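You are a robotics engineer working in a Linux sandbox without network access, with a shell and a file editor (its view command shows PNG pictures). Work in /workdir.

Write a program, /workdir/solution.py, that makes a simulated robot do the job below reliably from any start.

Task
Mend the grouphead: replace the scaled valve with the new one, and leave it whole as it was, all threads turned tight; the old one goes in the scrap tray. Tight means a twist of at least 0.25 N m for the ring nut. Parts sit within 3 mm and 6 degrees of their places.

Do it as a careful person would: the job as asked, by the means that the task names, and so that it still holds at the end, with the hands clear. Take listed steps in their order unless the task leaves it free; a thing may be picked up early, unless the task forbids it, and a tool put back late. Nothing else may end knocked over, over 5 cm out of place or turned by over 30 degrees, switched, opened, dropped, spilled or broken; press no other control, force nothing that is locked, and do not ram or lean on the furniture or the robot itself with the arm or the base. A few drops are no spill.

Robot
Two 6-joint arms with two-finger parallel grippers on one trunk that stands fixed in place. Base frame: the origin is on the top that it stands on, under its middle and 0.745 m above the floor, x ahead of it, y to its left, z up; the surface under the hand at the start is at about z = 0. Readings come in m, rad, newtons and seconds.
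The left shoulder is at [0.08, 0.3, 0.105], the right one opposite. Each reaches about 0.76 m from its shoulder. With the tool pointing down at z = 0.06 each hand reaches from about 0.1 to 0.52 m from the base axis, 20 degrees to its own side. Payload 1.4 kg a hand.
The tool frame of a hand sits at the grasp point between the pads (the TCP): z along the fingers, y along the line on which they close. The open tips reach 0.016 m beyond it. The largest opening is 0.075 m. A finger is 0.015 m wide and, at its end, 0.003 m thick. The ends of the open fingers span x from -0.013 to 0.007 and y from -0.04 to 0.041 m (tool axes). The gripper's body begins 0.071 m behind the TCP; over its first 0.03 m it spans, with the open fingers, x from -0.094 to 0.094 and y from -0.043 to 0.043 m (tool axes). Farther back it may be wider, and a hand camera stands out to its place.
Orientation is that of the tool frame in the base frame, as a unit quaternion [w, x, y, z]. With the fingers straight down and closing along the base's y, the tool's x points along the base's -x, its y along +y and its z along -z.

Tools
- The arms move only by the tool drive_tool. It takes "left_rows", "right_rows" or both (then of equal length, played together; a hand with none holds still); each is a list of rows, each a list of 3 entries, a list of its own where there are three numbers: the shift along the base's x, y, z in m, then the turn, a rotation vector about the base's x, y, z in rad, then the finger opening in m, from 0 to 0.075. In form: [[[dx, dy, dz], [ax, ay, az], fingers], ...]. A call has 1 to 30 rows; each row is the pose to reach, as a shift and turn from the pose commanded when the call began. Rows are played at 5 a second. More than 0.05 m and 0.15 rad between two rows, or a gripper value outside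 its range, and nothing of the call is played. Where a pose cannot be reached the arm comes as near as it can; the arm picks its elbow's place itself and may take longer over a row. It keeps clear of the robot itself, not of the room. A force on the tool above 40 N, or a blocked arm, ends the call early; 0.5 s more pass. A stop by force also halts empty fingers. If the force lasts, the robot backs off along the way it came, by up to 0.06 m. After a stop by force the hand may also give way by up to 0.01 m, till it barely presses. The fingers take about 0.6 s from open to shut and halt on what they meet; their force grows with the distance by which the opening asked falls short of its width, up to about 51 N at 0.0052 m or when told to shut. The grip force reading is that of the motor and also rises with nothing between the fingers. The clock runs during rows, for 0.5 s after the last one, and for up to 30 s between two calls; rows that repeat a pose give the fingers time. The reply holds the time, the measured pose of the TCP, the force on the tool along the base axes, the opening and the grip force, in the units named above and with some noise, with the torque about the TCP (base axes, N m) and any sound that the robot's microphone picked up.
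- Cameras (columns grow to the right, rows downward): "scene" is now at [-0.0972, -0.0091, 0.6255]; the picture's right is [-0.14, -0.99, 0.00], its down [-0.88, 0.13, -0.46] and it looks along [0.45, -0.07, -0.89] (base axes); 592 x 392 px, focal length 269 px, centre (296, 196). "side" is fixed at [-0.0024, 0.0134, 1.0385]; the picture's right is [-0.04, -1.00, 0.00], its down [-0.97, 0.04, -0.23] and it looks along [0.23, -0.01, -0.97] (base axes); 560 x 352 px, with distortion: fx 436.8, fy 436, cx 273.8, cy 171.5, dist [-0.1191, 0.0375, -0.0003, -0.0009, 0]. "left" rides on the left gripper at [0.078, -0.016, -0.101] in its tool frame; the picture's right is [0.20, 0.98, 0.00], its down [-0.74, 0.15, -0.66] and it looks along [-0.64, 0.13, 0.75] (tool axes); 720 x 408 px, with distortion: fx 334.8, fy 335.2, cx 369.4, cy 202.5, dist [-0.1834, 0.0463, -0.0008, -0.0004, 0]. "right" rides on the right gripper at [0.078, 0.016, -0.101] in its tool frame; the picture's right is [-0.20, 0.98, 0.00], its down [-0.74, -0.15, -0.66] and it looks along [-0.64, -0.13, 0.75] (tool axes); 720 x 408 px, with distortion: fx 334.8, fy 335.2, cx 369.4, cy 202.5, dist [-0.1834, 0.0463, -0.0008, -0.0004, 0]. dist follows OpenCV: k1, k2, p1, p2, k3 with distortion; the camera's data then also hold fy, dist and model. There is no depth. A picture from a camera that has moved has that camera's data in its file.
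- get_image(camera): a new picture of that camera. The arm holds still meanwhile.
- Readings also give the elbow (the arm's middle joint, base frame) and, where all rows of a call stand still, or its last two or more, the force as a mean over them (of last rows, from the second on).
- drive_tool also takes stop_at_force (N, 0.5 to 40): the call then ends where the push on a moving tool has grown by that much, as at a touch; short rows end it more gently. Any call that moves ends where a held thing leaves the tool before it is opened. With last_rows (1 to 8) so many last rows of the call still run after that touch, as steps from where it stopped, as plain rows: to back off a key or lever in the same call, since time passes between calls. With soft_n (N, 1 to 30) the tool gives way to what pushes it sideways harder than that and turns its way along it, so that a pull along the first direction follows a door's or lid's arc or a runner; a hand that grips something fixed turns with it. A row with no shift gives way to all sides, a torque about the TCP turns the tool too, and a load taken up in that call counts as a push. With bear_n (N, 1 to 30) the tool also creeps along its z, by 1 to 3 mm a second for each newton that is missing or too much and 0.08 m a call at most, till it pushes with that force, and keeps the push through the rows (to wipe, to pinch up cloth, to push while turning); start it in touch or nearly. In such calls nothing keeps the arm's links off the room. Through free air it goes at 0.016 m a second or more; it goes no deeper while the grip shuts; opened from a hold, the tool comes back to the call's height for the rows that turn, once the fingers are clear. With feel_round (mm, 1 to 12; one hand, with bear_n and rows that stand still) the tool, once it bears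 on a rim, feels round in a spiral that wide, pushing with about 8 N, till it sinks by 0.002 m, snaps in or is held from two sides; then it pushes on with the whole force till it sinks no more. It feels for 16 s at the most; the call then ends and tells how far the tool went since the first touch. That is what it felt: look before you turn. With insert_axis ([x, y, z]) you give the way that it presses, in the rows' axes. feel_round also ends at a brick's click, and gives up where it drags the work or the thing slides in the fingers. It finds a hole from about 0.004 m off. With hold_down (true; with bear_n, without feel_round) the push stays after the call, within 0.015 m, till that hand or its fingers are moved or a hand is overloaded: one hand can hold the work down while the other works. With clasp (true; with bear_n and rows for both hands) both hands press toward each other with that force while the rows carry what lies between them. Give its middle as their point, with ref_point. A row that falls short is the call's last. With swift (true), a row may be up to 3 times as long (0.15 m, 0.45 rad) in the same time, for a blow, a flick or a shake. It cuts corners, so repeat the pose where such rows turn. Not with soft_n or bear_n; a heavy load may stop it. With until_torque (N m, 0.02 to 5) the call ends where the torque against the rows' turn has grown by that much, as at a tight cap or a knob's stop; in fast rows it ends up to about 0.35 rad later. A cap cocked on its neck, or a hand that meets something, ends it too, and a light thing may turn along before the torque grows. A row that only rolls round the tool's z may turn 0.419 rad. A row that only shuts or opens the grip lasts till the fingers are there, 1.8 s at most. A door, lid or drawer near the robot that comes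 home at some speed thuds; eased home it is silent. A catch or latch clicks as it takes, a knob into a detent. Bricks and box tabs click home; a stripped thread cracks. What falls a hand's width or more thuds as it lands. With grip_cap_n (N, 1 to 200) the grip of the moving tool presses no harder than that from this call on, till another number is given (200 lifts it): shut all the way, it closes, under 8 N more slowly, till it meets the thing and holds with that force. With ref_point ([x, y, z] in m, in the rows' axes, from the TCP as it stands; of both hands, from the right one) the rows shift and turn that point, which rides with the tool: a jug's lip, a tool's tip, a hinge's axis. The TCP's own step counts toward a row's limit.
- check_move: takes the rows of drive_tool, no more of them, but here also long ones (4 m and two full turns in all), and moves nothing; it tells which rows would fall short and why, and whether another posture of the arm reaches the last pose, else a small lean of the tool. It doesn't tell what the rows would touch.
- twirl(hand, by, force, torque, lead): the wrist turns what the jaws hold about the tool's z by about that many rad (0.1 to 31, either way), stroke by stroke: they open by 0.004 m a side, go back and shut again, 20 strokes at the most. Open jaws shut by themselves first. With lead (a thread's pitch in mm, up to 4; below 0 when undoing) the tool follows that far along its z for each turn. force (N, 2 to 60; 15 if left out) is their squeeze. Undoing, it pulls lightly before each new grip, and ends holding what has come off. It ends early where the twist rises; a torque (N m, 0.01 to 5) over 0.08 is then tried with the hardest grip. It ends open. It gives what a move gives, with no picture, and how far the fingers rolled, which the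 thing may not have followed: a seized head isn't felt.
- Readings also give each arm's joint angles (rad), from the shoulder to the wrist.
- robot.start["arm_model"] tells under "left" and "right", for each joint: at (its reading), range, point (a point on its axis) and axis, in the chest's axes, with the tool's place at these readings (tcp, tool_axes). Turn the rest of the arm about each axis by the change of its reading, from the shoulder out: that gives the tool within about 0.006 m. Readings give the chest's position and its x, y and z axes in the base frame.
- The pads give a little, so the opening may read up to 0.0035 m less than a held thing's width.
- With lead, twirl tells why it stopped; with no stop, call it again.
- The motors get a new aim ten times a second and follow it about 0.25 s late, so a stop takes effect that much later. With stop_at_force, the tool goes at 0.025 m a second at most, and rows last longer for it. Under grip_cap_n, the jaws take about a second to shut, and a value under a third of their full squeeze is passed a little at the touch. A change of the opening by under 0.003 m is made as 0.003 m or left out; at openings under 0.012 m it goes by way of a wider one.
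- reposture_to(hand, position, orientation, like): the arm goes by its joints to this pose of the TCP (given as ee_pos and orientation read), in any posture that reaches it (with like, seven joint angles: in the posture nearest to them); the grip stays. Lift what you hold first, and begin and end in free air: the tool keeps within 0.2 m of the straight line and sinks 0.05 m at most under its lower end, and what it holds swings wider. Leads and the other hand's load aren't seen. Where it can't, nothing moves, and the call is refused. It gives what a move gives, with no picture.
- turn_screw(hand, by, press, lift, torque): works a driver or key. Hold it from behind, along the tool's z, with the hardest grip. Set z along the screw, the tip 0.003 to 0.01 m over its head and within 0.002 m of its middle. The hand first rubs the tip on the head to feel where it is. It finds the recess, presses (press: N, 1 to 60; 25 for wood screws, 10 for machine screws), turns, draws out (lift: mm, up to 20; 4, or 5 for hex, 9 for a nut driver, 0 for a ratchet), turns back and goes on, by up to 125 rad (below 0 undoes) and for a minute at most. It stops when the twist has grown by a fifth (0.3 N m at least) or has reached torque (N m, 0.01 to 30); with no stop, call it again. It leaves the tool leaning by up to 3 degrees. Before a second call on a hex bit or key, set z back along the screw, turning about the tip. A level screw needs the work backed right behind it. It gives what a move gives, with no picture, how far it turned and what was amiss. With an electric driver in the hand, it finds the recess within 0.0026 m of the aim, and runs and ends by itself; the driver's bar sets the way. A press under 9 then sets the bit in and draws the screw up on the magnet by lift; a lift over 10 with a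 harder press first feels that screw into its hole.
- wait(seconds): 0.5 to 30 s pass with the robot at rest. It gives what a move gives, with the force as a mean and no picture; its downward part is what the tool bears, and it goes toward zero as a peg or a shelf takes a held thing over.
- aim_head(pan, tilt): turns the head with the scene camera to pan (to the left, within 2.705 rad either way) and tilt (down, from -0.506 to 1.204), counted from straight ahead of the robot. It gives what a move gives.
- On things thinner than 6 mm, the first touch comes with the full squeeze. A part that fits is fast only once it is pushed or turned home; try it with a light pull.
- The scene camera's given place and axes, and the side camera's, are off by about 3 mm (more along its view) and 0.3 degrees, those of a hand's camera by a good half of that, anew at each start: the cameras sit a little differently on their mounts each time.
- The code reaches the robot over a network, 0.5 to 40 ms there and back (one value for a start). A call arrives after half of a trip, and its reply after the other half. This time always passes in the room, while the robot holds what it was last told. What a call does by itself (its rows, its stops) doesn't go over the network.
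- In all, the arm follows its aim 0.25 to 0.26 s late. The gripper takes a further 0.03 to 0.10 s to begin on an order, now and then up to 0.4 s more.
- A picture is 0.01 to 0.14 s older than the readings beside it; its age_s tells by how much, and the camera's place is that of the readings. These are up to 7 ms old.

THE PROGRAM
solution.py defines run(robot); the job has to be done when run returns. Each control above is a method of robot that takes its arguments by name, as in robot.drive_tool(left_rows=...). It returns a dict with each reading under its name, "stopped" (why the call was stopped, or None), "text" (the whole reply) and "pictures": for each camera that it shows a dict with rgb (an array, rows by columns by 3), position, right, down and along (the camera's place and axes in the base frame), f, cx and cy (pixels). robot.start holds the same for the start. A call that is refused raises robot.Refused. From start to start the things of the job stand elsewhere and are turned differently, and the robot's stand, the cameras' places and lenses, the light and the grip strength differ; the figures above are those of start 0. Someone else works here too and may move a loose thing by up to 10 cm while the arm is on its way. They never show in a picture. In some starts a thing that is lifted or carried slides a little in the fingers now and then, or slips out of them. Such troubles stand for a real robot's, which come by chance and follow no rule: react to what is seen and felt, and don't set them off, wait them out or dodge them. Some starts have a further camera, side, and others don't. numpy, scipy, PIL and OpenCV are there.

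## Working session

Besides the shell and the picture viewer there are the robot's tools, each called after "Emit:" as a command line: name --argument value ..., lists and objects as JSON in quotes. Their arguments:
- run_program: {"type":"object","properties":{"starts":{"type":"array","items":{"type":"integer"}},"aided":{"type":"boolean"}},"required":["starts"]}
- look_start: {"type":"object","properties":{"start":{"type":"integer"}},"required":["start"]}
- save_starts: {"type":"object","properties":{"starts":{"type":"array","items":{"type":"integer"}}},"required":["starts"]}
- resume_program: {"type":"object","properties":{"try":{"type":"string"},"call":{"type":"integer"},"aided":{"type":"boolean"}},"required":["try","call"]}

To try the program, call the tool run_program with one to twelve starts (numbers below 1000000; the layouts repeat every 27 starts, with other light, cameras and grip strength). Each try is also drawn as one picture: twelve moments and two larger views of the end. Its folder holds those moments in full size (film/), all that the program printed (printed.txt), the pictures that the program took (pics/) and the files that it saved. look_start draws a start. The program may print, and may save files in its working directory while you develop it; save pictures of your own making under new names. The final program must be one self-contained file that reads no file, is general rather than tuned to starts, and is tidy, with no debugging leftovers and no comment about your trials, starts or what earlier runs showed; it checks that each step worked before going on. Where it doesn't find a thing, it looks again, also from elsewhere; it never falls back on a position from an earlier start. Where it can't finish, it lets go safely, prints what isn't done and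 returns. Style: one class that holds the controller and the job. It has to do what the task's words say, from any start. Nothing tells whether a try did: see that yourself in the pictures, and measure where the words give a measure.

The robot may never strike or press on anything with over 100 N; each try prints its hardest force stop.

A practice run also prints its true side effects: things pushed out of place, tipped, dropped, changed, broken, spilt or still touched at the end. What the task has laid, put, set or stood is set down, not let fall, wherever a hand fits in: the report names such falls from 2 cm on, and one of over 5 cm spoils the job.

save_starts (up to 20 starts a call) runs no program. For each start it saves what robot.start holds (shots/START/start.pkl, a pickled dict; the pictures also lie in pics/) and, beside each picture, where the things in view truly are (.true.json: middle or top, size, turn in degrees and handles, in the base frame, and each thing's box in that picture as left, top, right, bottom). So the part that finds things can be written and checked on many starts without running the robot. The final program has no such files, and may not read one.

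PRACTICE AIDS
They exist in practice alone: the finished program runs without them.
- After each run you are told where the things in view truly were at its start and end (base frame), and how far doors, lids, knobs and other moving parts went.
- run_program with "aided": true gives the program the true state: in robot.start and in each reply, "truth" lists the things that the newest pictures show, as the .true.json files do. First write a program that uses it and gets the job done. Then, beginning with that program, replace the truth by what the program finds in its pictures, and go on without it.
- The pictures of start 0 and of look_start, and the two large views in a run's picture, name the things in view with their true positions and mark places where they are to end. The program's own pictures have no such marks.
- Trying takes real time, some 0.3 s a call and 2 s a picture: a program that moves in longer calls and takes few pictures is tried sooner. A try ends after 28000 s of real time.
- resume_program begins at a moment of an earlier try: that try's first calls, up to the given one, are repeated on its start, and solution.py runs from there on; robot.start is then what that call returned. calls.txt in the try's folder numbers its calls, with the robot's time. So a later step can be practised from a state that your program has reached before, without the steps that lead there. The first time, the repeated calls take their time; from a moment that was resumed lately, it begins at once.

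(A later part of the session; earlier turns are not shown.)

```bash
cd /workdir; cat src/g_handle.py
```

```text
    # ---- handling the parts

    def station(self, part, frames=None, cost=0.0):
        """Poses at which a part may be taken or left, by default its seat, with the way up from them."""
        seat = frames is None
        frames = np.reshape(self.seat(part) if seat else frames, (-1, 4, 4))
        lift = 0.04
        if length((frames[0] - self.grouphead())[:2, 3]) < 0.025:
            tops = [other.seat + other.height for other in self.parts if other.fitted and other is not part]
            lift = max(max(tops + [MOUTH_TOP]) + 0.008 - frames[0, 2, 3], 0.02)
        return Record(frames=frames, cost=np.zeros(len(frames)) + cost, lift=lift, seat=seat, margin=0.0)

    def free_spots(self, part, tilt=0.0):
        """Places on the board or beside it where a part can stand, or lie in any direction, clear of everything."""
        across = np.r_[np.arange(-0.2, 0.21, 0.04), -0.31, 0.31]
        spots = carry(self.board, np.array(list(product(np.arange(-0.095, 0.07, 0.04), across, [0.0]))))
        spots[:, 2] = [self.ground(spot) for spot in spots]
        gap = distance(self.fixtures() + self.loose_things(but=part), spots + 0.01 * Z)
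        cost = 2 * np.exp(-(gap - 0.04) / 0.015) + (spots[:, 2] < BOARD_TOP)
        chosen = []
        for i in np.argsort(cost):
            apart = not tilt or all(length(spots[i] - spots[j]) > 0.1 for j in chosen)
            chosen += [i] * bool(gap[i] > 0.035 and spots[i, 2] <= BOARD_TOP and apart)
        ways = list(product(chosen, np.arange(8 if tilt else 1) * np.pi / 4))
        return self.station(part, [self.resting(part, spots[i], heading, tilt) for i, heading in ways], [cost[i] for i, _ in ways])

    def tray_spots(self, part):
        """Poses in which a part lies in the middle of the tray, or nearly lies."""
        if self.tray is None:
            self.tray = self.seek('scrap tray', self.find_tray, self.snap('scene'))
        middle = carry(self.tray, TRAY_FLOOR * Z[None])[0]
        ways = np.array(list(product(np.arange(12) * np.pi / 6, (0.8, 1.05, 1.3))))
        return self.station(part, [self.resting(part, middle, *way) for way in ways], 2 * (1.3 - ways[:, 1]))

    def rate_station(self, arm, station, grips, openings, solids, taking):
        """The cost of each grip at each pose of a station, with the fingers open and shut, and the tool's poses.

        It is less where the hand is upright, where its camera looks down, and for a grip not yet tried in this step.
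        """
        tools, solids = station.frames[:, None] @ grips, widened(solids, station.margin)
        series = rise(np.array([0, station.lift])) @ tools[:, :, None]
        cost = station.cost[:, None] + 0.5 * np.arccos(np.clip(-tools[..., 2, 2], -1, 1)) ** 2
        cost += (30 if taking else 1) * tools[..., 2, 1] ** 2
        cost += (8 if station.seat else 2) * np.maximum((tools @ arm.mount)[..., 2, 2] + 0.45, 0) ** 2
        for opening, poses in zip(openings, (series, series[:, :, :1])):
            worth = cost < station.cost[:, None] + 5
            cost[worth] += self.rate(arm, poses[worth], min(opening, OPEN), solids) / 2
            cost[~worth] = np.inf
        for tool in self.tried * taking:
            cost += np.exp(-(((tools - tool) * [4, 4, 4, 50]) ** 2).sum((-2, -1)))
        return cost, tools

    def grips(self, part, source, goal):
        """Ways to grip a part, each all round its axis, with the least that they can cost, cheapest first.

        The hand is drawn back from a slender lying part just so far that the fingertips clear the ground.
        """
        options, leans = [], np.r_[0.09, 0.18, 0.27, np.arange(0.36, np.pi, 0.1)]
        tilts = [np.arccos(np.clip(station.frames[:, 2, 2], -1, 1)) for station in (source, goal)]
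        resting = rise(-self.ground(middle_of(part, source.frames[0]))) @ source.frames[0]
        for (rank, (height, width)), lean in product(enumerate(part.holds), np.r_[0, leans, -leans]):
            pitches = np.array([np.abs(abs(lean) - tilt).min() for tilt in tilts])
            inward = 0.008 * np.sin(lean) ** 4 * np.sign(part.height / 2 - height)
            frames = rise(height + inward) @ ROUND @ turn(Y, -lean) @ DOWNWARD
            tool = min(resting @ frames, key=lambda tool: tool[2, 2])
            lowest = (carry(tool, FINGER_BALLS[:, :3])[:, 2] - FINGER_BALLS[:, 3]).min()
            wider = lathe_solids(np.eye(4), [shape for shape in part.sections if shape[2] > width / 2 + 0.001])
            for tip_gap in (0.0015, 0.005) if lowest < 0.0015 else (None,):
                back = 0.0 if tip_gap is None else (tip_gap - lowest) / max(-tool[2, 2], 0.1)
                fingers = carry(frames[0] @ rise(-back), FINGER_BALLS[:, :3] + width / 2 * Y)
                if pitches.max() > 1.65 or back > 0.0168 or (distance(wider, fingers) < FINGER_BALLS[:, 3] + 0.0005).any():
                    continue
                for margin, cramped in ((0.030, 0.0), (0.014, 1.2)):
                    extra = 0.6 * rank + 150 * back + 0.4 * np.sin(lean) ** 2 + 0.05 * lean ** 2 + cramped
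                    options.append(Record(frames=frames @ rise(-back), width=width, gape=min(OPEN, width + margin),
                                          tip_gap=tip_gap, extra=extra, least=extra + 0.5 * pitches @ pitches))
        return sorted(options, key=lambda option: option.least)

    def plan(self, part, source, goal):
        """The best arm and grip to take a part from one station to another, and the cost from each pose."""
        best = Record(cost=np.inf)
        costs = np.full(len(source.frames), np.inf)
        around = [self.surroundings(arm, but=part) for arm in self.arms]
        for grip, (arm, solids) in product(self.grips(part, source, goal), zip(self.arms, around)):
            if grip.least + source.cost.min() + goal.cost.min() >= best.cost:
                break
            taking, tools = self.rate_station(arm, source, grip.frames, (grip.gape, grip.width), solids, True)
            if taking.min() < np.inf:
                leaving, _ = self.rate_station(arm, goal, grip.frames, (grip.width + RELEASE, grip.width), solids, False)
                costs = np.minimum(costs, taking.min(1) + leaving.min() + grip.extra)
                if costs.min() < best.cost:
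                    index = np.unravel_index(taking.argmin(), taking.shape)
                    best = Record(cost=costs.min(), arm=arm, tool=tools[index], in_hand=inverse(grip.frames[index[1]]),
                                  width=grip.width, gape=grip.gape, tip_gap=grip.tip_gap)
        best.costs = costs
        return best

    def destinations(self, part, goal):
        """The goal, then free places from which a new grip leads there, then any free places."""
        yield goal
        for tilt in part.rests:
            stops = self.free_spots(part, tilt)
            stops.cost = self.plan(part, stops, goal).costs
            yield stops
        for tilt in part.rests:
            yield self.free_spots(part, tilt)

    def tool_at(self, near, in_hand, frame):
        """The tool pose, turned least from a near one, that has a held part's foot and axis at a pose."""
        rotation = aligned(near[:3, :3] @ in_hand[:3, 2], frame[:3, 2]) @ near[:3, :3]
        return pose(frame[:3, 3] - rotation @ in_hand[:3, 3], rotation)

    def lower(self, arm, tool):
        """Go down to a pose and a little beyond, or until something bears. Returns the height left.

        A halt well above the pose may be mere friction, so it is tried once more with a longer step.
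        """
        height, halted = self.miss(arm, tool)[2], False
        for _ in range(20):
            aim, before = max(height - 0.006, -0.004) - 0.004 * halted, height
            self.nudge(arm, rise(aim) @ tool, free=False)
            height = self.miss(arm, tool)[2]
            slow = before - height < 0.0012
            if height < -0.002 or (aim <= -0.004 and height < 0.001) or (slow and (halted or height < 0.004)):
                break
            halted = slow
        return height

    def feel_round(self, arm, radius):
        """Circle with a light downward push, so that a part that rests on a rim drops in."""
        angles = np.linspace(0, 6 * np.pi, 31)
        radii = radius * np.sin(angles / 6)
        shifts = np.stack([radii * np.cos(angles), radii * np.sin(angles), np.full(len(angles), -0.004)], 1)
        self.follow(arm, self.joints_for(arm, pose(shifts) @ self.tool(arm)), free=False)

    def let_go(self, arm, opening, lift):
        """Open the fingers and rise clear."""
        self.relax(arm)
        tool, arm.held = self.tool(arm), None
        self.squeeze(arm, min(opening, OPEN))
        self.glide(arm, rise(lift) @ tool)

    def take(self, part, source, plan):
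        """Pick a part up."""
        arm = plan.arm
        self.rest(self.other(arm))
        arm.opening = plan.gape
        view = self.arrive(arm, rise(source.lift) @ plan.tool, source.seat)
        if not source.seat:
            part.frame = plan.tool @ plan.in_hand
            self.confirm(part, view)
        frame = self.seat(part) if part.fitted else part.frame
        tool = self.tool_at(plan.tool, plan.in_hand, frame)
        self.settle(arm, rise(min(0.025, source.lift)) @ tool, 0.002)
        self.tried.append(tool)
        if plan.tip_gap is None:
            self.settle(arm, tool)
        else:
            self.settle(arm, rise(0.007) @ tool, 0.0015)
            frame = rise(self.lower(arm, rise(-plan.tip_gap - 0.002) @ tool) - 0.003) @ frame
        self.relax(arm)
        blocked = self.miss(arm, tool)[2] > 0.007
        if blocked or abs(self.squeeze(arm, 0.0, grip_cap_n=part.squeeze) - plan.width) > 0.004:
            self.give_up_place(part, frame)
            self.let_go(arm, plan.gape, source.lift)
            raise RuntimeError(f'the fingers missed the {part.name}')
        tool = self.tool(arm)
        in_hand = inverse(tool) @ frame
        arm.in_hand = pose(in_hand[:3, 3] * [1, 0, 1], aligned(Z, unit(in_hand[:3, 2] * [1, 0, 1])))
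        arm.held, arm.width = part, plan.width
        part.fitted, part.frame, part.missed_at = False, None, []
        self.glide(arm, rise(source.lift) @ tool, free=False)

    def leave(self, arm, wanted):
        """Set the held part down at a station, or on a free place if its grip allows no more, and let go."""
        part, grips, solids = arm.held, ROUND @ inverse(arm.in_hand), self.surroundings(arm)
        for goal in self.destinations(part, wanted):
            cost, tools = self.rate_station(arm, goal, grips, (arm.width + RELEASE, arm.width), solids, False)
            if cost.min() < np.inf:
                break
        else:
            raise RuntimeError(f'the {part.name} cannot be set down as it is held')
        index = np.unravel_index(cost.argmin(), cost.shape)
        tool = tools[index]
        view = self.arrive(arm, rise(goal.lift + 0.008 * length(tool[:2, 2])) @ tool, goal.seat)
        self.measure_held(arm, view)
        if goal.seat:
            self.settle(arm, rise(goal.lift) @ self.tool_at(tool, arm.in_hand, self.seat(part)), 0.003)
            self.measure_held(arm, self.look(arm))
        frame = self.seat(part) if goal.seat else goal.frames[index[0]]
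        if self.in_tray(part, frame) and not self.tray_stays(view):
            raise RuntimeError('the scrap tray has been moved')
        tool = self.tool_at(tool, arm.in_hand, frame)
        self.settle(arm, rise(goal.lift - 0.003 if goal.seat else 0.008) @ tool, 0.0008 if goal.seat else 0.002)
        height = self.lower(arm, tool)
        for radius in (0.0035, 0.0045, 0.006):
            if goal.seat and height > 0.003:
                self.feel_round(arm, radius)
                height = self.lower(arm, pose(self.miss(arm, tool) * [1, 1, 0]) @ tool)
        if height > (part.guided if goal.seat else 0.010):
            self.glide(arm, rise(goal.lift) @ tool, free=False)
            self.rest(arm)  # over the bare table, even a wide swing can be told from the background
            self.measure_held(arm, self.look(arm), 0.14 * np.arange(-12, 13))
            raise RuntimeError(f'the {part.name} does not go down')
        part.frame, part.fitted = pose(self.miss(arm, tool) * [1, 1, 0]) @ frame, goal.seat
        self.let_go(arm, arm.width + RELEASE, goal.lift)
        if goal.seat:
            self.squeeze(arm, OPEN)
            seen, merit = self.on_stack(part, [self.look(arm)])
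            if merit < 0.55 or not self.seated(part, seen):
                self.lose(part, frame)

    def in_tray(self, part, frame):
        if self.tray is None or frame is None:
            return False
        return (np.abs(carry(inverse(self.tray), middle_of(part, frame)[None])[0, :2]) < np.subtract(TRAY[1][:2], 0.008)).all()

    def holder(self, part):
        return next((arm for arm in self.arms if arm.held is part), None)

    def transfer(self, part, wanted):
        """Bring a part to a station, or on its way where no single grip leads there."""
        if self.holder(part) is not None:
            return self.leave(self.holder(part), wanted)
        ends = [np.eye(4)] + [rise(part.height) @ turn(X, np.pi)] * (part is self.spring)
        source = self.station(part, None if part.fitted else part.frame @ np.array(ends))
        for margin in (0.0,) if source.seat else (0.003, 0.0, -0.004):  # in a corner the fingers may brush past things
            source.margin = margin
            for goal in self.destinations(part, wanted):
                plan = self.plan(part, source, goal)
                if plan.cost < np.inf:
                    self.take(part, source, plan)
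                    return self.leave(plan.arm, goal)
        self.give_up_place(part, source.frames[0])
        raise RuntimeError(f'no arm can move the {part.name}')

    def bring(self, part, goal, arrived):
        """Handle a part until it has arrived, searching for it whenever it is lost."""
        for _ in range(5):
            if self.holder(part) is None and part.frame is None and not part.fitted:
                self.find(part)
            if self.holder(part) is None and arrived():
                return
            self.transfer(part, goal(part))
        raise RuntimeError(f'the {part.name} does not stay where it is put')
```

```bash
cd /workdir; cat src/d_core.py
```

```text
# --------------------------------------------------------- controller and job

class Mender:
    """Controls the two arms and mends the grouphead. A step that fails raises RuntimeError."""

    def __init__(self, robot):
        self.robot, self.reading = robot, robot.start
        self.mean = np.r_[ARM_MEAN, ARM_MEAN, 0, 0, 0]
        self.cov = np.diag(np.r_[ARM_SPREAD, ARM_SPREAD, 0.002, 0.002, 0.01] ** 2)
        self.arms = [self.make_arm(hand, index) for index, hand in enumerate(HANDS)]
        self.board = self.tray = self.leaflet = self.scene = None
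        self.tight, self.tried = False, []
        self.parts = [Record(**spec, height=spec['sections'][0][0] + spec['sections'][-1][1], fitted=spec is not NEW_VALVE,
                             frame=None, loosened=0.0, last_seen=None, missed_at=[])
                      for spec in (NUT, COVER, SPRING, OLD_VALVE, NEW_VALVE)]
        self.nut, self.cover, self.spring, self.old_valve, self.new_valve = self.parts

    def make_arm(self, hand, index):
        size = len(ARM_SPREAD)
        arm = Record(name=hand, chain=read_chain(self.robot.start, hand), own=slice(index * size, (index + 1) * size),
                     opening=OPEN, held=None, in_hand=None, width=0.0, resting=False, aim_known=False, play=0 * PLAY,
                     lag=np.outer([-1, 1], [0.003, 0.011, 0.009, 0.009, 0.007, 0.006]))
        arm.joints = self.read_joints(arm)
        arm.aim = arm.joints.copy()
        camera = read_view(self.robot.start['pictures'][hand]).frame
        arm.mount = inverse(link_frames(arm.chain, arm.joints)[-1]) @ camera
        return arm

    # ---- where things are believed to be

    def read_joints(self, arm):
        """The joint readings, sharpened with the finer reading of the tool's position."""
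        joints = np.array(self.reading[arm.name + '_joint angles'])[JOINTS]
        tips = link_frames(arm.chain, joints + 1e-4 * np.eye(7, 6, -1))[-1][:, :3, 3]
        slope = (tips[1:] - tips[0]).T / 1e-4
        miss = self.reading[arm.name + '_ee_pos'] - tips[0]
        return joints + slope.T @ np.linalg.solve(slope @ slope.T + 0.02 * np.eye(3), miss)

    def joint_errors(self, arm, joints, own):
        sag = own[..., SAG] * np.sin(joints[..., 1:4].sum(-1, keepdims=True))
        return own[..., STEADY] + own[..., PASSING] + sag + arm.play

    def true_frames(self, arm, joints, state=None):
        own = (self.mean if state is None else state)[..., arm.own]
        foot = pose(own[..., FOOT])
        return [foot @ frame for frame in link_frames(arm.chain, joints + self.joint_errors(arm, joints, own))]

    def tool(self, arm):
        return self.true_frames(arm, arm.joints)[-1]

    def mount(self, arm, state):
        error = state[..., arm.own][..., MOUNT]
        return arm.mount @ pose(error[..., :3], spin(error[..., 3:]))

    def camera(self, arm, state):
        return self.true_frames(arm, arm.joints, state)[-1] @ self.mount(arm, state)

    def joints_for(self, arm, tool):
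        """The joint readings at which the tool truly has this pose."""
        own = self.mean[arm.own]
        joints = solve_joints(arm.chain, pose(-own[FOOT]) @ tool)
        return joints - self.joint_errors(arm, joints - own[STEADY], own)

    def grouphead(self, state=None):
        return self.board @ flat((self.mean if state is None else state)[..., HEAD])

    def seat(self, part):
        return self.grouphead() @ rise(part.seat + part.loosened)

    def fixtures(self):
        """The grouphead and what is fixed to the board, as solids."""
        head = self.grouphead()
        return [box(head, *PLATE), box(head, *UPRIGHT), box(head, (-0.03, -0.02, 0.02), (0.05, 0.02, 0.072)),
                box(head, (-0.01, -0.043, 0.04), (0.01, 0, 0.06)), box(head, (0.04, -0.038, 0.025), (0.05, 0.038, 0.078)),
                cylinder(head, -0.06, 0, 0.02, 0.07, 0.044), cylinder(head, 0, 0, 0.02, 0.085, 0.023),
                cylinder(head, 0, 0, *MOUTH[0][:3]), cylinder(self.board, *PEG, 0, 0.024, 0.004),
                *(cylinder(self.board, x, y, 0, SOCKET_TOP, 0.0115) for x, y in SOCKETS)]

    def part_solids(self, but=None):
        frames = [(part, self.seat(part) if part.fitted else part.frame) for part in self.parts if part is not but]
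        return [solid for part, frame in frames if frame is not None for solid in lathe_solids(frame, part.sections)]

    def loose_things(self, but=None):
        if self.tray is None:
            return self.part_solids(but)
        (x0, y0, _), (x1, y1, top) = TRAY
        walls = (((x0, y0, 0), (x1, y1, TRAY_FLOOR)), ((x0, y0, 0), (x0 + 0.005, y1, top)), ((x1 - 0.005, y0, 0), (x1, y1, top)),
                 ((x0, y0, 0), (x1, y0 + 0.005, top)), ((x0, y1 - 0.005, 0), (x1, y1, top)))
        return self.part_solids(but) + [box(self.tray, *corners) for corners in walls]

    def leaflet_solid(self):
        """The leaflet or, as long as it is not found, all the room where it may stand."""
        if self.leaflet is None:
            return box(self.board @ pose(0.14 * X) @ turn(Y, LEAFLET_LEAN), (0, -0.45, 0), (0.1, 0.45, 0.3))
        return box(self.leaflet @ turn(Y, LEAFLET_LEAN), (-0.005, -0.215, 0), (0.03, 0.215, 0.3))

    def obstacles(self, but=None):
        """The table, the bounds of the bench, the head's post and all that stands there, as solids."""
        solids = [box(np.eye(4), (-2, -2, -1), (2, 2, 0)), box(np.eye(4), (-2, -2, 0), (2, BENCH[0], 2)),
                  box(np.eye(4), (-2, BENCH[1], 0), (2, 2, 2)), cylinder(np.eye(4), 0, 0, 0, 0.7, 0.05)]
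        if self.board is not None:
            solids += [box(self.board, *BOARD), self.leaflet_solid()] + self.fixtures() + self.loose_things(but)
        return solids

    def other(self, arm):
        return self.arms[arm is self.arms[0]]

    def surroundings(self, arm, but=None):
        """What an arm has to keep clear of while the other one waits aside."""
        other = self.other(arm)
        return self.obstacles(but) + self.arm_solids(other, self.joints_for(other, self.aside(other)))

    def arm_solids(self, arm, joints=None):
        frames = self.true_frames(arm, arm.joints if joints is None else joints)
        solids = [box(frames[-1], (-0.10, -0.07, -0.22), (0.12, 0.07, 0.02))]
        for first, last in zip(frames[1:3], frames[2:4]):
            link = last[:3, 3] - first[:3, 3]
            solids.append(cylinder(pose(first[:3, 3], aligned(Z, link)), 0, 0, -0.05, length(link) + 0.05, 0.06))
        return solids

    def clearance(self, arm, joints, solids, opening=None):
        """The gap between the arm, with what it holds, and the solids, for a stack of postures."""
        frames = self.true_frames(arm, joints)
        finger = FINGER_BALLS + [0, (arm.opening if opening is None else opening) / 2, 0, 0]
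        balls = [finger, finger * [1, -1, 1, 1], HAND_BALLS]
        if arm.held is not None and opening is None:
            for bottom, top, radius, _ in arm.held.sections:
                rims = np.vstack([circle(z * Z, radius, ANY, 1)[:, :3] for z in (bottom, top)])
                balls.append(np.c_[carry(arm.in_hand, rims), np.zeros(len(rims))])
        balls = np.vstack(balls)
        shoulder, elbow, wrist = (frame[..., None, :3, 3] for frame in frames[1:4])
        hand = carry(frames[-1], balls[:, :3])
        forearm = elbow + np.linspace(0, 1, 5)[:, None] * (wrist - elbow)
        gap = (distance(solids, np.concatenate([hand, forearm], -2)) - np.r_[balls[:, 3], [0.055] * 5]).min(-1)
        for link in (elbow - shoulder, -shoulder * Z):
            along = np.clip(((hand - shoulder) * link).sum(-1) / length(link) ** 2, 0, 1)[..., None]
            gap = np.minimum(gap, (length(hand - shoulder - along * link) - balls[:, 3]).min(-1) - 0.045)
        return gap

    # ---- moving

    def take_reading(self, reply):
        """Note a reply. The errors that depend on the posture fade as an arm moves on."""
        self.reading = reply
        for arm in self.arms:
            joints = self.read_joints(arm)
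            kept = np.exp(-length(joints - arm.joints))
            arm.play = np.clip(arm.play + arm.joints - joints, -PLAY, PLAY)
            arm.joints, fade, fresh = joints, np.ones(len(self.mean)), np.zeros(len(self.mean))
            fade[arm.own][PASSING] = kept
            fresh[arm.own][PASSING] = (1 - kept ** 2) * ARM_SPREAD[PASSING] ** 2
            self.mean, self.cov = self.mean * fade, self.cov * np.outer(fade, fade) + np.diag(fresh)

    def drive(self, arm, aims, step, **options):
        """Command the joint aims one after the other. False if the robot ended the move early."""
        way = [arm.aim]
        for aim in aims:
            frames = link_frames(arm.chain, np.linspace(way[-1], aim, 9))[-1]
            rate = max(length(np.diff(frames[:, :3, 3], axis=0)).max() / step,
                       length(turn_between(frames[:-1], frames[1:])).max() / 0.14)
            way += list(np.linspace(way[-1], aim, int(8 * rate) + 2)[1:])
        way = np.array(way[1:])
        while len(way):
            count = min(len(way), 22)
            frames = link_frames(arm.chain, np.vstack([arm.aim, way[:count]]))[-1]
            rows = [[(frame[:3, 3] - frames[0, :3, 3]).tolist(), turn_between(frames[0], frame).tolist(), arm.opening]
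                    for frame in frames[1:]]
            reply = self.robot.drive_tool(**{arm.name + '_rows': rows + rows[-1:] * (count == len(way))}, **options)
            self.take_reading(reply)
            arm.aim, way = way[count - 1], way[count:]
            early = bool(reply['stopped']) or 'out of reach' in reply['text']
            if early:
                arm.aim, arm.aim_known = arm.joints, False
            self.check_hold(arm)
            if early:
                return False
        return True

    def check_hold(self, arm):
        if arm.held is not None and self.reading[arm.name + '_opening'] < arm.width - 0.005:
            part, arm.held = arm.held, None
            self.lose(part, self.tool(arm) @ arm.in_hand)
            raise RuntimeError(f'the {part.name} slipped out of the fingers')

    def renew_aim(self, arm):
        """After a move that ended early, command the pose that the arm has, so that its command is known."""
        if not arm.aim_known:
            name, aim = arm.name, arm.joints
            try:
                self.take_reading(self.robot.reposture_to(
                    hand=name, position=self.reading[name + '_ee_pos'], orientation=self.reading[name + '_orientation'],
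                    like=self.reading[name + '_joint angles']))
                arm.aim, arm.aim_known = aim, True
            except self.robot.Refused:
                return
            self.check_hold(arm)

    def follow(self, arm, way, step=0.035, free=True, **options):
        """Take the joints along a way, each commanded ahead by the lag that its friction causes.

        In free air, the lags that are left at the end are remembered for the next moves.
        """
        self.renew_aim(arm)
        first, last, lag = arm.joints, arm.joints.copy(), arm.aim - arm.joints
        sense, aims = np.zeros(6), []
        for joints in way:
            moves = np.abs(joints - last) > 0.002
            sense[moves], last[moves] = np.sign(joints - last)[moves], joints[moves]
            usual = np.where(sense > 0, arm.lag[1], arm.lag[0])
            stuck = free & (np.abs(last - first) < 0.008) & (sense * lag > sense * usual)
            lag = np.where(moves & ~stuck, usual, lag)
            aims.append(np.clip(last + lag, arm.chain.limits[:, 0] + 0.006, arm.chain.limits[:, 1] - 0.006))
        arm.resting = False
        whole = self.drive(arm, aims, step, **options)
        if whole and free:
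            learning = np.array([sense < 0, sense > 0]) & (np.abs(arm.joints - first) > 0.003)
            arm.lag += 0.3 * learning * np.clip(arm.aim - arm.joints - arm.lag, -0.008, 0.008)
        return whole

    def glide(self, arm, tool, step=0.012, **options):
        """Move the tool in a straight line."""
        now = self.tool(arm)
        count = int(max(length(tool[:3, 3] - now[:3, 3]) / step, length(turn_between(now, tool)) / 0.1)) + 1
        way = self.joints_for(arm, blend(now, tool, np.arange(1, count + 1) / count))
        if joint_room(arm.chain, way).min() < -0.08:
            raise RuntimeError(f'the {arm.name} arm does not reach')
        return self.follow(arm, way, 0.02, **options)

    def error(self, arm, tools, goal):
        """Shift and turn from a goal, taken at the fingertips or at the foot of what they hold."""
        point = np.r_[0.01 * Z if arm.held is None else arm.in_hand[:3, 3], 1]
        return np.concatenate([((tools - goal) @ point)[..., :3], turn_between(goal, tools)], -1)

    def miss(self, arm, tool):
        return self.error(arm, self.tool(arm), tool)[:3]

    def nudge(self, arm, tool, height_weight=1.0, **options):
        """Make a small move with as few joints as will do, since each lands a little off as it slips.

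        Returns False, without moving, where no move promises to end nearer.
        """
        weights = np.array([1, 1, height_weight, 0.035, 0.035, 0.006])
        errors = weights * self.error(arm, self.true_frames(arm, arm.joints + 1e-4 * np.eye(7, 6, -1))[-1], tool)
        slope, choices = (errors[1:] - errors[0]).T / 1e-4, []
        for used in product((0, 1), repeat=6):
            step = np.linalg.lstsq(slope * used, -errors[0], rcond=None)[0]
            step[np.abs(step) < 0.0021] = 0
            scatter = 0.002 * length(slope * (step != 0))
            cost = length(errors[0] + slope @ step) ** 2 + length(scatter) ** 2
            if np.abs(step).max() < 0.25 and joint_room(arm.chain, arm.joints + step) > 0.005:
                choices.append((cost, step))
        step = min(choices, key=lambda choice: choice[0], default=(0, np.zeros(6)))[1]
        step += np.sign(step) * PLAY + (step != 0) * arm.play
        return step.any() and self.follow(arm, [arm.joints + step], 0.02, **options)

    def settle(self, arm, tool, within=0.001):
        """Move the tool to a pose in free air and correct what the friction leaves."""
        if length(self.miss(arm, tool)) > 0.005 or length(turn_between(self.tool(arm), tool)) > 0.05:
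            self.glide(arm, tool)
        for _ in range(6):
            if length(self.miss(arm, tool) * [1, 1, 0.6]) < within or not self.nudge(arm, tool, 0.6):
                break

    def relax(self, arm):
        """Command the joints so that they lean on neither side of their friction, and nothing jolts them on."""
        self.drive(arm, [arm.joints + arm.lag.mean(0)], 0.02)

    def squeeze(self, arm, opening, **options):
        """Set the fingers and return the opening that they reach."""
        arm.opening = opening
        self.drive(arm, [arm.aim], 1.0, **options)
        return self.reading[arm.name + '_opening']

    def route(self, arm, goal):
        """Postures that lead to the goal on straight, clear ways in joint space."""
        solids, random = self.obstacles() + self.arm_solids(self.other(arm)), np.random.default_rng(0)
        ends = np.array([arm.joints, goal])
        shares = np.linspace(0, 1, 25)[:, None]

        def clear(first, last, gaps):
            way = first + shares * (last - first)
            tips = self.true_frames(arm, way)[-1][:, :3, 3]
            grown = [gap + 0.3 * np.maximum(length(tips - tip) - 0.03, 0) for gap, tip in zip(gaps, tips[[0, -1]])]
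            return (self.clearance(arm, way, solids) > np.minimum(np.minimum(*grown) - 0.002, 0.022)).all()

        def cost(way):
            return length(np.diff(way, axis=0) * [1, 1, 1, 0.5, 0.3, 0.2]).sum()

        start_gap, goal_gap = self.clearance(arm, ends, solids)
        if clear(*ends, (start_gap, goal_gap)):
            return [goal]
        nodes = ends[0] + random.choice([0, 0.5, 1], (500, 1)) * (ends[1] - ends[0])
        nodes += random.normal(size=nodes.shape) * [0.2, 0.3, 0.3, 0.3, 0.1, 0.2] * random.uniform(0.3, 1.3, (500, 1))
        nodes = nodes[(joint_room(arm.chain, nodes) > 0.04) & (self.clearance(arm, nodes, solids) > 0.03)]
        after_start, before_goal = [], []
        for node in sorted(nodes, key=lambda node: cost([ends[0], node, goal])):
            out, home = clear(ends[0], node, (start_gap, 1)), clear(node, goal, (1, goal_gap))
            if out and home:
                return [node, goal]
            after_start += [node] * bool(out)
            before_goal += [node] * bool(home)
        for first, second in sorted(product(after_start, before_goal), key=lambda two: cost([ends[0], *two, goal]))[:200]:
            if clear(first, second, (1, 1)):
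                return [first, second, goal]
        raise RuntimeError(f'no clear way for the {arm.name} arm')

    def travel(self, arm, tool):
        """Bring the tool to a pose by a clear way."""
        for node in self.route(arm, self.joints_for(arm, tool)):
            if not self.follow(arm, [node]):
                raise RuntimeError(f'the {arm.name} arm was stopped on its way: {self.reading["stopped"]}')

    def aside(self, arm):
        """The tool pose in which an arm is clear of the work and of the head camera's view."""
        shoulder = arm.chain.offsets[0] * [1, 1, 0]
        headings = np.sign(shoulder[1]) * np.arange(0.7, -0.05, -0.1)
        tools = pose(shoulder) @ turn(Z, headings) @ pose([0.23, 0, 0.15]) @ DOWNWARD
        gaps = self.clearance(arm, self.joints_for(arm, tools), self.obstacles(), OPEN)
        return tools[np.minimum(gaps, 0.04).argmax()]

    def rest(self, arm):
        if not arm.resting:
            self.travel(arm, self.aside(arm))
            arm.resting = True

    def rate(self, arm, tools, opening, solids):
        """The cost of each series of tool poses (the last stack axis); infinite where one is not feasible.

        Margins that were planned with may be used up once a part is in the hand.
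        """
        least_room, least_gap = (0.05, 0.0005) if arm.held is None else (0.015, -0.003)
        joints = self.joints_for(arm, tools)
        room = joint_room(arm.chain, joints).min(-1)
        feasible = (room > least_room) & (np.ptp(joints, axis=-2).max(-1) < 1.0)
        gap = np.full(room.shape, -1.0)
        if feasible.any():
            gap[feasible] = self.clearance(arm, joints[feasible], solids, opening).min(-1)
        cost = 0.15 * joints[..., 0, 5] ** 2 + 0.5 * np.exp(-np.maximum(room, 0) / 0.06) + np.exp(-np.maximum(gap, -0.01) / 0.004)
        return np.where(gap > least_gap, cost, np.inf)
```

```bash
cd /workdir; cat src/e_look.py src/f_find.py
```

```text
    # ---- seeing

    def snap(self, camera):
        return read_view(self.robot.get_image(camera=camera)['pictures'][camera])

    def board_edges(self, eye):
        (x0, y0, _), (x1, y1, top) = BOARD
        corners = np.array([(x0, y0, top), (x1, y0, top), (x1, y1, top), (x0, y1, top)])
        edges = [line(first, last, outward, LIGHT if (eye - first) @ outward > -0.003 else ANY, 0.01)
                 for first, last, outward in zip(corners, np.roll(corners, -1, 0), (-Y, X, Y, -X))]
        if eye[2] < 0.4:
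            edges += [circle(np.array([x, y, SOCKET_TOP]), 0.0035, DARK, 0.003) for x, y in SOCKETS]
        return np.vstack(edges)

    def grouphead_edges(self, eye):
        plate = block_outline(*PLATE, 0.005, eye, DARK, 0.005)
        upright = block_outline(*UPRIGHT, 0.0026, eye, DARK, 0.005)
        behind = upright[:, :3] + unit(upright[:, :3] - eye) * np.linspace(0, 0.15, 30)[:, None, None]
        edges = [plate, upright[distance([box(np.eye(4), *PLATE)], behind).min(0) > 0.002]]
        if not self.nut.fitted:
            edges += [lathe_outline(MOUTH, eye, 0.003), circle(MOUTH_TOP * Z, BORE, DARK, 0.003)]
        return np.vstack(edges)

    def unhidden(self, outline, frame, but=None):
        """An outline function that leaves out what other things hide."""
        solids = self.fixtures() + self.loose_things(but)

        def visible(eye):
            edges = outline(eye)
            points = carry(frame, edges[:, :3] + 0.003 * edges[:, 6:9])
            return edges[in_sight(solids, points, carry(frame, eye[None])[0], 0.006)]
        return visible

    def cover_hand(self, arm, view):
        """Mark what the gripper hides in its own camera's picture."""
        into, half = inverse(self.mount(arm, self.mean)), self.reading[arm.name + '_opening'] / 2
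        for side in (-1, 1):
            finger = carry(into, (FINGER_HULL + half * Y) * [1, side, 1])
            paint(view, view.blind, finger[:6])
            paint(view, view.blind, finger[4:])
        paint(view, view.blind, carry(into, np.array(list(product((0.010, -0.02), (-0.064, 0.064), (-0.063, -0.08))))))
        view.blind = cv2.dilate(view.blind, np.ones((7, 7)))

    def look(self, arm):
        """Take a picture with a hand camera and learn from it where the arm and the grouphead are."""
        view = self.snap(arm.name)
        half = self.reading[arm.name + '_opening'] / 2
        if half > 0.03:
            fingers = np.vstack([line((first + half * Y) * flip, (last + half * Y) * flip, outward * flip, DARK, 0.0025)
                                 for first, last, outward in FINGER_EDGES for flip in (X + Y + Z, X - Y + Z)])
            fit = fit_edges(view, [(lambda s: inverse(self.mount(arm, s)), lambda eye: fingers)], self.mean, self.cov)
            if fit.share[0] > 0.6:
                self.mean, self.cov = fit.mean, fit.cov
        self.cover_hand(arm, view)
        view.frame = self.camera(arm, self.mean)
        view.tracked = self.board is not None and self.track(arm, view)
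        view.frame = self.camera(arm, self.mean)
        return view

    def track(self, arm, view):
        """Update the belief from the edges of board and grouphead. True if the grouphead was seen."""
        for part in self.parts:
            frame = self.tool(arm) @ arm.in_hand if part is arm.held else part.frame
            if frame is not None and not part.fitted:
                view = blanked(view, lathe_solids(frame, part.sections), 0.002 if part is arm.held else 0.005)
        bodies = [(lambda s: inverse(self.camera(arm, s)) @ self.board, self.unhidden(self.board_edges, self.board)),
                  (lambda s: inverse(self.camera(arm, s)) @ self.grouphead(s),
                   self.unhidden(self.grouphead_edges, self.grouphead()))]
        drift = np.zeros(len(self.mean))
        drift[arm.own][PASSING], drift[HEAD] = 0.001, (0.0003, 0.0003, 0.003)
        for doubt in (1, 8):
            fit = fit_edges(view, bodies, self.mean, self.cov + np.diag((doubt * drift) ** 2))
            if fit.found.sum() > max(15, 0.62 * fit.count.sum()):
                self.mean, self.cov = fit.mean, fit.cov
                return fit.found[1] > max(12, 0.5 * fit.count[1])
        return False

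    def viewpoints(self, arm, target, away):
        """Tool poses from which the hand camera sees the target, best first."""
        headings, leans = np.meshgrid(np.arange(-np.pi, np.pi, 0.26), np.arange(-0.3, 0.9, 0.15))
        tools = turn(Z, headings.ravel()) @ turn(Y, -leans.ravel()) @ DOWNWARD
        sight = carry(arm.mount, away * unit(np.array([[0, -0.2, 1]])))[0]
        tools[:, :3, 3] = target - tools[:, :3, :3] @ sight
        solids = self.surroundings(arm)
        cost = self.rate(arm, tools[:, None], OPEN, solids) + leans.ravel() ** 2
        tools = tools[[i for i in np.argsort(cost) if cost[i] < np.inf]]
        if len(tools):
            tools = tools[self.clearance(arm, self.joints_for(arm, tools), solids) > 0.025]
        return [tool for tool in tools if in_sight(solids, target[None], (tool @ arm.mount)[:3, 3], 0.03)[0]]

    def views_of(self, target, distances, arms=None):
        """Pictures of a place from different sides, by the nearer hand as far as it can take them."""
        taken = []
        for away in distances:
            for arm in arms or sorted(self.arms, key=lambda arm: length(arm.chain.offsets[0] - target)):
                tools = [tool for tool in self.viewpoints(arm, target, away)
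                         if all(length(turn_between(tool, other)) > 0.8 for other in taken)]
                if tools:
                    self.rest(self.other(arm))
                    arm.opening = OPEN if arm.held is None else arm.opening
                    self.travel(arm, tools[0])
                    taken.append(tools[0])
                    yield self.look(arm)
                    break

    def overview(self):
        """A picture from the head with both arms out of the way."""
        for arm in self.arms:
            self.rest(arm)
        return self.snap('scene')

    def seek(self, name, find, view):
        """Find a thing in a picture, or else in further ones from the head and the hands."""
        def views():
            yield view
            yield self.overview()
            for y in (0.1, -0.1):
                yield from self.views_of(np.array([0.3, y, 0.08]), (0.34, 0.3))

        for found in map(find, views()):
            if found is not None:
                return found
        raise RuntimeError(f'the {name} is not to be seen')

    def from_above(self, view, image, height):
        """An image laid onto a level plane in 2 mm cells, and the cells' positions."""
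        cells = np.stack(np.meshgrid(np.arange(0.08, 0.7, 0.002), np.arange(-0.6, 0.6, 0.002), [height], indexing='ij'), -1)
        return sample(image, project(view, cells[:, :, 0]), np.nan), cells[:, :, 0]

    def fit_flat(self, view, outline, guess, spread, height=0.0):
        """Fit the place (x, y, yaw) of something that stands level."""
        body = lambda s: inverse(view.frame) @ flat(s) @ rise(height), outline
        return fit_edges(view, [body], np.array(guess, float), np.diag(spread) ** 2)

    def find_board(self, view):
        """Find the board by the grouphead's dark plate with white board on both sides."""
        light, cells = self.from_above(view, view.channels[DARK], PLATE[1][2])
        light = np.nan_to_num(light - np.nanmean(light))
        grid = np.stack(np.meshgrid(*[np.arange(-0.2, 0.201, 0.002)] * 2, [0.02], indexing='ij'), -1)[:, :, 0]
        merits, yaws = [], np.arange(-0.6, 0.61, 0.15)
        for yaw in yaws:
            gap = distance([box(turn(Z, yaw), PLATE[0], PLATE[1][:2] + (1,)), ], grid + 0.5 * Z)
            dome = distance([cylinder(turn(Z, yaw), -0.05, 0, -1, 1, 0.05)], grid)
            plate, around = (gap < 0) & (dome > 0), (gap > 0.004) & (gap < 0.03)
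            merits.append(cv2.filter2D(light, -1, around / around.sum() - plate / plate.sum()))
        merit, fits = np.max(merits, 0), []

        def outline(eye):
            return np.vstack([self.board_edges(eye), block_outline(*PLATE, 0.005, eye, DARK, 0.005)])

        for _ in range(5):
            cell = np.unravel_index(merit.argmax(), merit.shape)
            guess = *cells[cell][:2], yaws[np.argmax(merits, 0)[cell]]
            fits.append(self.fit_flat(view, outline, guess, (0.01, 0.01, 0.1)))
            merit[length(cells - cells[cell]) < 0.05] = -np.inf
        best = max(fits, key=lambda fit: fit.strength[0])
        return flat(best.mean) if best.share[0] > 0.5 else None

    def find_grouphead(self, view):
        """Find how far the grouphead has been shifted and turned on the board."""
        body, shifts = (lambda s: inverse(view.frame) @ self.board @ flat(s), self.grouphead_edges), np.arange(-0.1, 0.11, 0.04)
        fits = [fit_edges(view, [body], np.array(guess), np.diag([0.02, 0.02, 0.2]) ** 2)
                for guess in product(shifts, shifts, (-0.3, 0.3))]
        best = max(fits, key=lambda fit: fit.strength[0])
        return best.mean if best.share[0] > 0.5 else None

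    def sees_grouphead(self, arm):
        return any(view.tracked for view in self.views_of(self.grouphead()[:3, 3] + 0.1 * Z, (0.26, 0.22), [arm]))

    def arrive(self, arm, tool, at_grouphead):
        """Travel to a pose and look. If the grouphead matters and is not recognised, check it from elsewhere."""
        self.travel(arm, tool)
        view = self.look(arm)
        if view.tracked or not at_grouphead:
            return view
        if self.sees_grouphead(arm):
            self.travel(arm, tool)
            return self.look(arm)
        self.mean[HEAD] = self.seek('grouphead', self.find_grouphead, self.overview())
        self.cov[HEAD, HEAD] += np.diag([0.005, 0.005, 0.04]) ** 2
        self.sees_grouphead(arm)
        raise RuntimeError('the grouphead is not where it was')

    def find_leaflet(self, view):
        """Find the leaflet behind the board by its outline and its dark panel."""
        def outline(eye):
            edges = []
            for (low, high), kind, step in ((LEAFLET, LIGHT, 0.02), (LEAFLET_PANEL, DARK, 0.006)):
                corners = np.array([(0, low[1], low[2]), (0, high[1], low[2]), (0, high[1], high[2]), (0, low[1], high[2])])
                edges += [line(first, last, outward, kind, step)
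                          for first, last, outward in zip(corners, np.roll(corners, -1, 0), (-Z, Y, Z, -Y))]
            edges = np.vstack(edges)
            edges[:, :9] = (edges[:, :9].reshape(-1, 3) @ spin(LEAFLET_LEAN * Y).T).reshape(-1, 9)
            return edges

        yaw = np.arctan2(self.board[1, 0], self.board[0, 0])
        guesses = carry(self.board, np.array([(0.16, y, 0) for y in np.arange(-0.24, 0.25, 0.04)]))
        fits = [self.fit_flat(view, outline, (x, y, yaw), (0.02, 0.02, 0.08)) for x, y, _ in guesses]
        best = max(fits, key=lambda fit: fit.strength[0])
        return flat(best.mean) if best.share[0] > 0.5 else None

    def tray_edges(self, eye):
        return block_outline(*TRAY, 0.005, eye, RED, 0.005)

    def find_tray(self, view):
        """Find the red tray in a picture."""
        redness, cells = self.from_above(view, -view.channels[RED], BOARD_TOP + TRAY[1][2] / 2)
        count, labels, stats, _ = cv2.connectedComponentsWithStats(np.uint8(redness > np.nanmedian(redness) + 0.5))
        fits = []
        for label in np.flatnonzero((stats[:, 4] > 500) & (stats[:, 4] < 5000)):
            middle = cells[labels == label].mean(0)
            height = min(self.ground(middle), BOARD_TOP)
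            for yaw in np.arange(0, np.pi, np.pi / 6):
                fits.append((self.fit_flat(view, self.tray_edges, (*middle[:2], yaw), (0.008, 0.008, 0.2), height), height))
        if fits:
            best, height = max(fits, key=lambda pair: pair[0].strength[0])
            if best.share[0] > 0.45:
                return flat(best.mean) @ rise(height)
        return None

    def tray_stays(self, view):
        """Check the tray's place in a hand's picture, and find it anew if it is not there."""
        before, (x, y, height) = self.tray, self.tray[:3, 3]
        guess = x, y, np.arctan2(before[1, 0], before[0, 0])
        fit = self.fit_flat(view, self.unhidden(self.tray_edges, before), guess, (0.006, 0.006, 0.06), height)
        if fit.found[0] > max(12, 0.5 * fit.count[0]):
            self.tray = flat(fit.mean) @ rise(height)
            return length((self.tray - before)[:3, 3]) < 0.01
        self.tray = None
        self.tray = self.seek('scrap tray', self.find_tray, view)
        return False

    def ground(self, point):
        """The height of the table, the board, the grouphead's plate or the tray's floor under a point."""
        floors = [(self.board, *BOARD), (self.grouphead(), *PLATE)]
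        if self.tray is not None:
            floors.append((self.tray, TRAY[0], TRAY[1][:2] + (TRAY_FLOOR,)))
        return max([0.0] + [frame[2, 3] + high[2] for frame, low, high in floors
                            if distance([box(frame, low[:2] + (-1,), high[:2] + (1,))], point[None])[0] < 0])


    # ---- finding the parts

    def resting(self, part, point, heading, tilt):
        """The pose of a part that is tilted from upright and rests at a point's level with its middle over it."""
        frame = turn(Z, heading) @ turn(Y, tilt) @ rise(-part.height / 2)
        lowest = min(frame[2, 3] + z * np.cos(tilt) - radius * abs(np.sin(tilt))
                     for bottom, top, radius, _ in part.sections for z in (bottom, top))
        return pose(point - lowest * Z) @ frame

    def fit_part(self, view, part, guess):
        """Refine a guess of a part's pose with a picture; its merit grows with the edges that bear it out."""
        frame, cov = guess.frame, np.diag([0] * 6 + [0.0003 / part.sections[-1][2], 0.0007 / part.height]) ** 2
        cov[:6, :6] = guess.cov
        outline = self.unhidden(lambda eye: part_outline(part, eye), frame, but=part)
        fit = fit_edges(view, [(lambda s: inverse(view.frame) @ displaced(part, frame, s), outline)], np.zeros(8), cov, 1.0)
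        count, found = fit.count[0], fit.found[0]
        merit = (found + 2.5 * count * fit.strength[0]) / (count + 15) - 0.006 * fit.surprise ** 2
        return Record(frame=displaced(part, frame, fit.mean[:6]), merit=guess.merit + merit, seen=found / (count + 5),
                      cov=fit.cov[:6, :6] + np.diag([0.0007] * 3 + [0.01] * 3) ** 2, fit=fit)

    def guess(self, part, point, heading, tilt):
        level = point * [1, 1, 0] + self.ground(point) * Z
        return Record(frame=self.resting(part, level, heading, tilt), merit=0.0,
                      cov=np.diag([0.006, 0.006, 0.004, 0.1, 0.1, 0.2]) ** 2)

    def identify(self, part, views, point):
        """The pose near a point, among all ways of resting, that the pictures bear out best."""
        solids = self.fixtures() + self.loose_things(but=part)

        def free(guess):
            return distance(solids, middle_of(part, guess.frame)[None])[0] > 0.001

        def best(count, guesses, views):
            for view in views:
                guesses = [self.fit_part(view, part, guess) for guess in guesses if free(guess)]
            return sorted(filter(free, guesses), key=lambda guess: -guess.merit)[:count]

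        def anew(result, along):
            x, y, z = result.frame[:3, 2]
            tilt = min({tilt for _, tilt in ways}, key=lambda tilt: abs(np.cos(tilt) - z))
            return self.guess(part, middle_of(part, result.frame @ rise(along)), np.arctan2(y, x), tilt)

        headings = np.arange(0, np.pi if part is self.spring else 2 * np.pi, np.pi / 6)
        ways = [(0, 0)] + [(0, np.pi)] * (part is self.nut or part is self.cover) + list(product(headings, [max(part.rests)]))
        results = []
        for spot in point + 0.017 * np.vstack([0 * X, ROUND[::6, :3, 0]]):
            if not results or results[0].merit < 1.15:
                results = best(10, results + best(10, [self.guess(part, spot, *way) for way in ways], views[:1]), [])
        results = best(3, [anew(result, 0.0) for result in results], views)
        results += best(1, [anew(result, along) for result in results for along in (-0.005, 0.0, 0.005)], views[::-1])
        return max(results + [self.guess(part, point, 0, 0)], key=lambda result: result.merit)

    def clues(self, part):
        """Places where the head camera sees brass or a change, likeliest first, and then those hidden from it."""
        view, before = self.overview(), self.scene
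        self.scene = view
        if part.sections[-1][3] == BRASS:
            image = np.median(view.channels[BRASS]) - view.channels[BRASS] - 0.2
        else:
            change = np.log(view.rgb + 12) - np.log(before.rgb + 12)
            image = np.abs(cv2.GaussianBlur(change, (0, 0), 0.9) - cv2.GaussianBlur(change, (0, 0), 8)).max(2) - 0.07
        known = [solid for arm in self.arms for solid in self.arm_solids(arm)] + self.part_solids(but=part)
        known += [cylinder(self.grouphead(), 0, 0, 0.085, 0.105, 0.023), self.leaflet_solid()]
        heat, cells = self.from_above(view, np.clip(image, 0, 0.3) * (blanked(view, known, 0.004).blind == 0), 0.025)
        heat = cv2.GaussianBlur(np.nan_to_num(heat), (0, 0), 5) * (distance([box(self.board, *BOARD)], cells) < 0.17)
        peaks = (heat > 0.004) & (heat == cv2.dilate(heat, np.ones((21, 21))))
        promise = heat[peaks] * np.exp(-length((cells[peaks] - part.last_seen)[:, :2]) / 0.2)
        points = list(cells[peaks][np.argsort(-promise)[:4]])
        cells = cells[::15, ::15].reshape(-1, 3)
        cells = cells[(distance(self.fixtures(), cells + 0.01 * Z) > 0.004) & (length(cells - self.board[:3, 3]) < 0.16)]
        hidden = cells[~in_sight(self.fixtures() + self.loose_things(but=part), cells, view.frame[:3, 3], 0.01, 0.004)]
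        return points + sorted(hidden, key=lambda cell: length(cell - part.last_seen))

    def shows_coils(self, view):
        """Whether light steel is seen across the spring's width, rather than a stem in the dark bore."""
        head = self.grouphead()
        x, y, _ = (inverse(head) @ view.frame)[:3, 3]
        sides = head @ turn(Z, np.arctan2(y, x) + np.array([-0.85, 0, 0.85]))
        coils = project(view, carry(sides, np.linspace((0.007, 0, 0.002), (0.007, 0, 0.015), 30) + MOUTH_TOP * Z))
        rim = project(view, carry(head, circle(MOUTH_TOP * Z, 0.0155, ANY, 0.002)[:, :3]))
        colour, light = (np.median(sample(view.channels[kind], coils), 1).min() for kind in (BRASS, DARK))
        return colour > -0.35 and light > np.median(sample(view.channels[DARK], rim)) - 0.25 and not unseen(view, coils).any()

    def on_stack(self, part, views):
        """The pose in which a part is seen on the grouphead's mouth, and how well it is seen."""
        if part is self.spring and any(map(self.shows_coils, views)):
            return self.seat(part), 1.0
        results = []
        for height in np.arange(0.02 if part is self.spring else 0.0, 0.045, 0.01):
            guess = Record(frame=self.seat(part) @ rise(height), merit=0.0,
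                           cov=np.diag([0.001 + 0.15 * height] * 2 + [0.004] + [0.03 + 6 * height] * 2 + [0.01]) ** 2)
            for view in views:
                guess = self.fit_part(view, part, guess)
            results.append(guess)
        best = max(results, key=lambda result: result.merit)
        return best.frame, best.merit / max(len(views), 1.2)

    def seated(self, part, frame):
        offset = middle_of(part, frame) - middle_of(part, self.seat(part))
        return length(offset) < 0.005 and frame[2, 2] > np.cos(0.15)

    def near(self, part, point):
        """The pose in which a part is seen resting near a point, and how well it is seen."""
        views = list(self.views_of(point, (0.22, 0.18)))
        best = self.identify(part, views, point)
        return best.frame, best.merit / max(len(views), 1.2)

    def sightings(self, part):
        mouth = self.grouphead()[:3, 3] + 0.125 * Z
        if length((part.last_seen - mouth)[:2]) < 0.05:
            yield self.on_stack(part, list(self.views_of(mouth, (0.19, 0.17))))
        for point in self.clues(part):
            yield self.near(part, point)

    def find(self, part):
        """Search for a part whose place is not known, passing over places where it was twice missed."""
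        best, most = None, 0.6
        for frame, merit in self.sightings(part):
            if merit > most and sum(length(middle_of(part, frame) - miss) < 0.01 for miss in part.missed_at) < 2:
                best, most = frame, merit
            if most > 0.85 or (best is not None and self.seated(part, best)):
                break
        if best is None:
            part.missed_at = []
            raise RuntimeError(f'the {part.name} is not to be seen')
        part.frame, part.fitted = best, self.seated(part, best)

    def lose(self, part, frame):
        part.frame, part.fitted, part.last_seen = None, False, middle_of(part, frame)

    def give_up_place(self, part, frame):
        part.missed_at.append(middle_of(part, frame))
        self.lose(part, frame)

    def confirm(self, part, view):
        """Check and refine a loose part's pose from close by."""
        guess = Record(frame=part.frame, merit=0.0, cov=np.diag([0.002, 0.002, 0.001, 0.02, 0.02, 0.06]) ** 2)
        result = self.fit_part(view, part, guess)
        if result.seen < 0.45:
            self.lose(part, part.frame)
            raise RuntimeError(f'the {part.name} is no longer where it was')
        part.frame = result.frame

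    def fit_held(self, arm, view, swing):
        """Fit the held part in a picture, supposing that it has swung by about an angle between the pads."""
        tool = self.tool(arm)
        pads = tool @ rise(0.005)
        frame = pads @ turn(Y, swing) @ inverse(pads) @ tool @ arm.in_hand
        along, closing = frame[:3, 2], tool[:3, 1]
        across, lever = np.cross(closing, along), np.cross(closing, middle_of(arm.held, frame) - pads[:3, 3])
        modes = np.array([[*0.003 * along, 0, 0, 0], [*0.0015 * across, 0, 0, 0], [*0.0005 * closing, 0, 0, 0],
                          (0.08 if swing else 0.04) * np.r_[lever, closing], [0, 0, 0, *0.01 * across]])
        return self.fit_part(view, arm.held, Record(frame=frame, merit=0.0, cov=modes.T @ modes))

    def measure_held(self, arm, view, swings=(0.0,)):
        """See how the held part has slid or swung between the fingers."""
        result = max((self.fit_held(arm, view, swing) for swing in swings), key=lambda result: result.merit)
        if result.seen > 0.4:
            arm.in_hand = inverse(self.tool(arm)) @ result.frame
```

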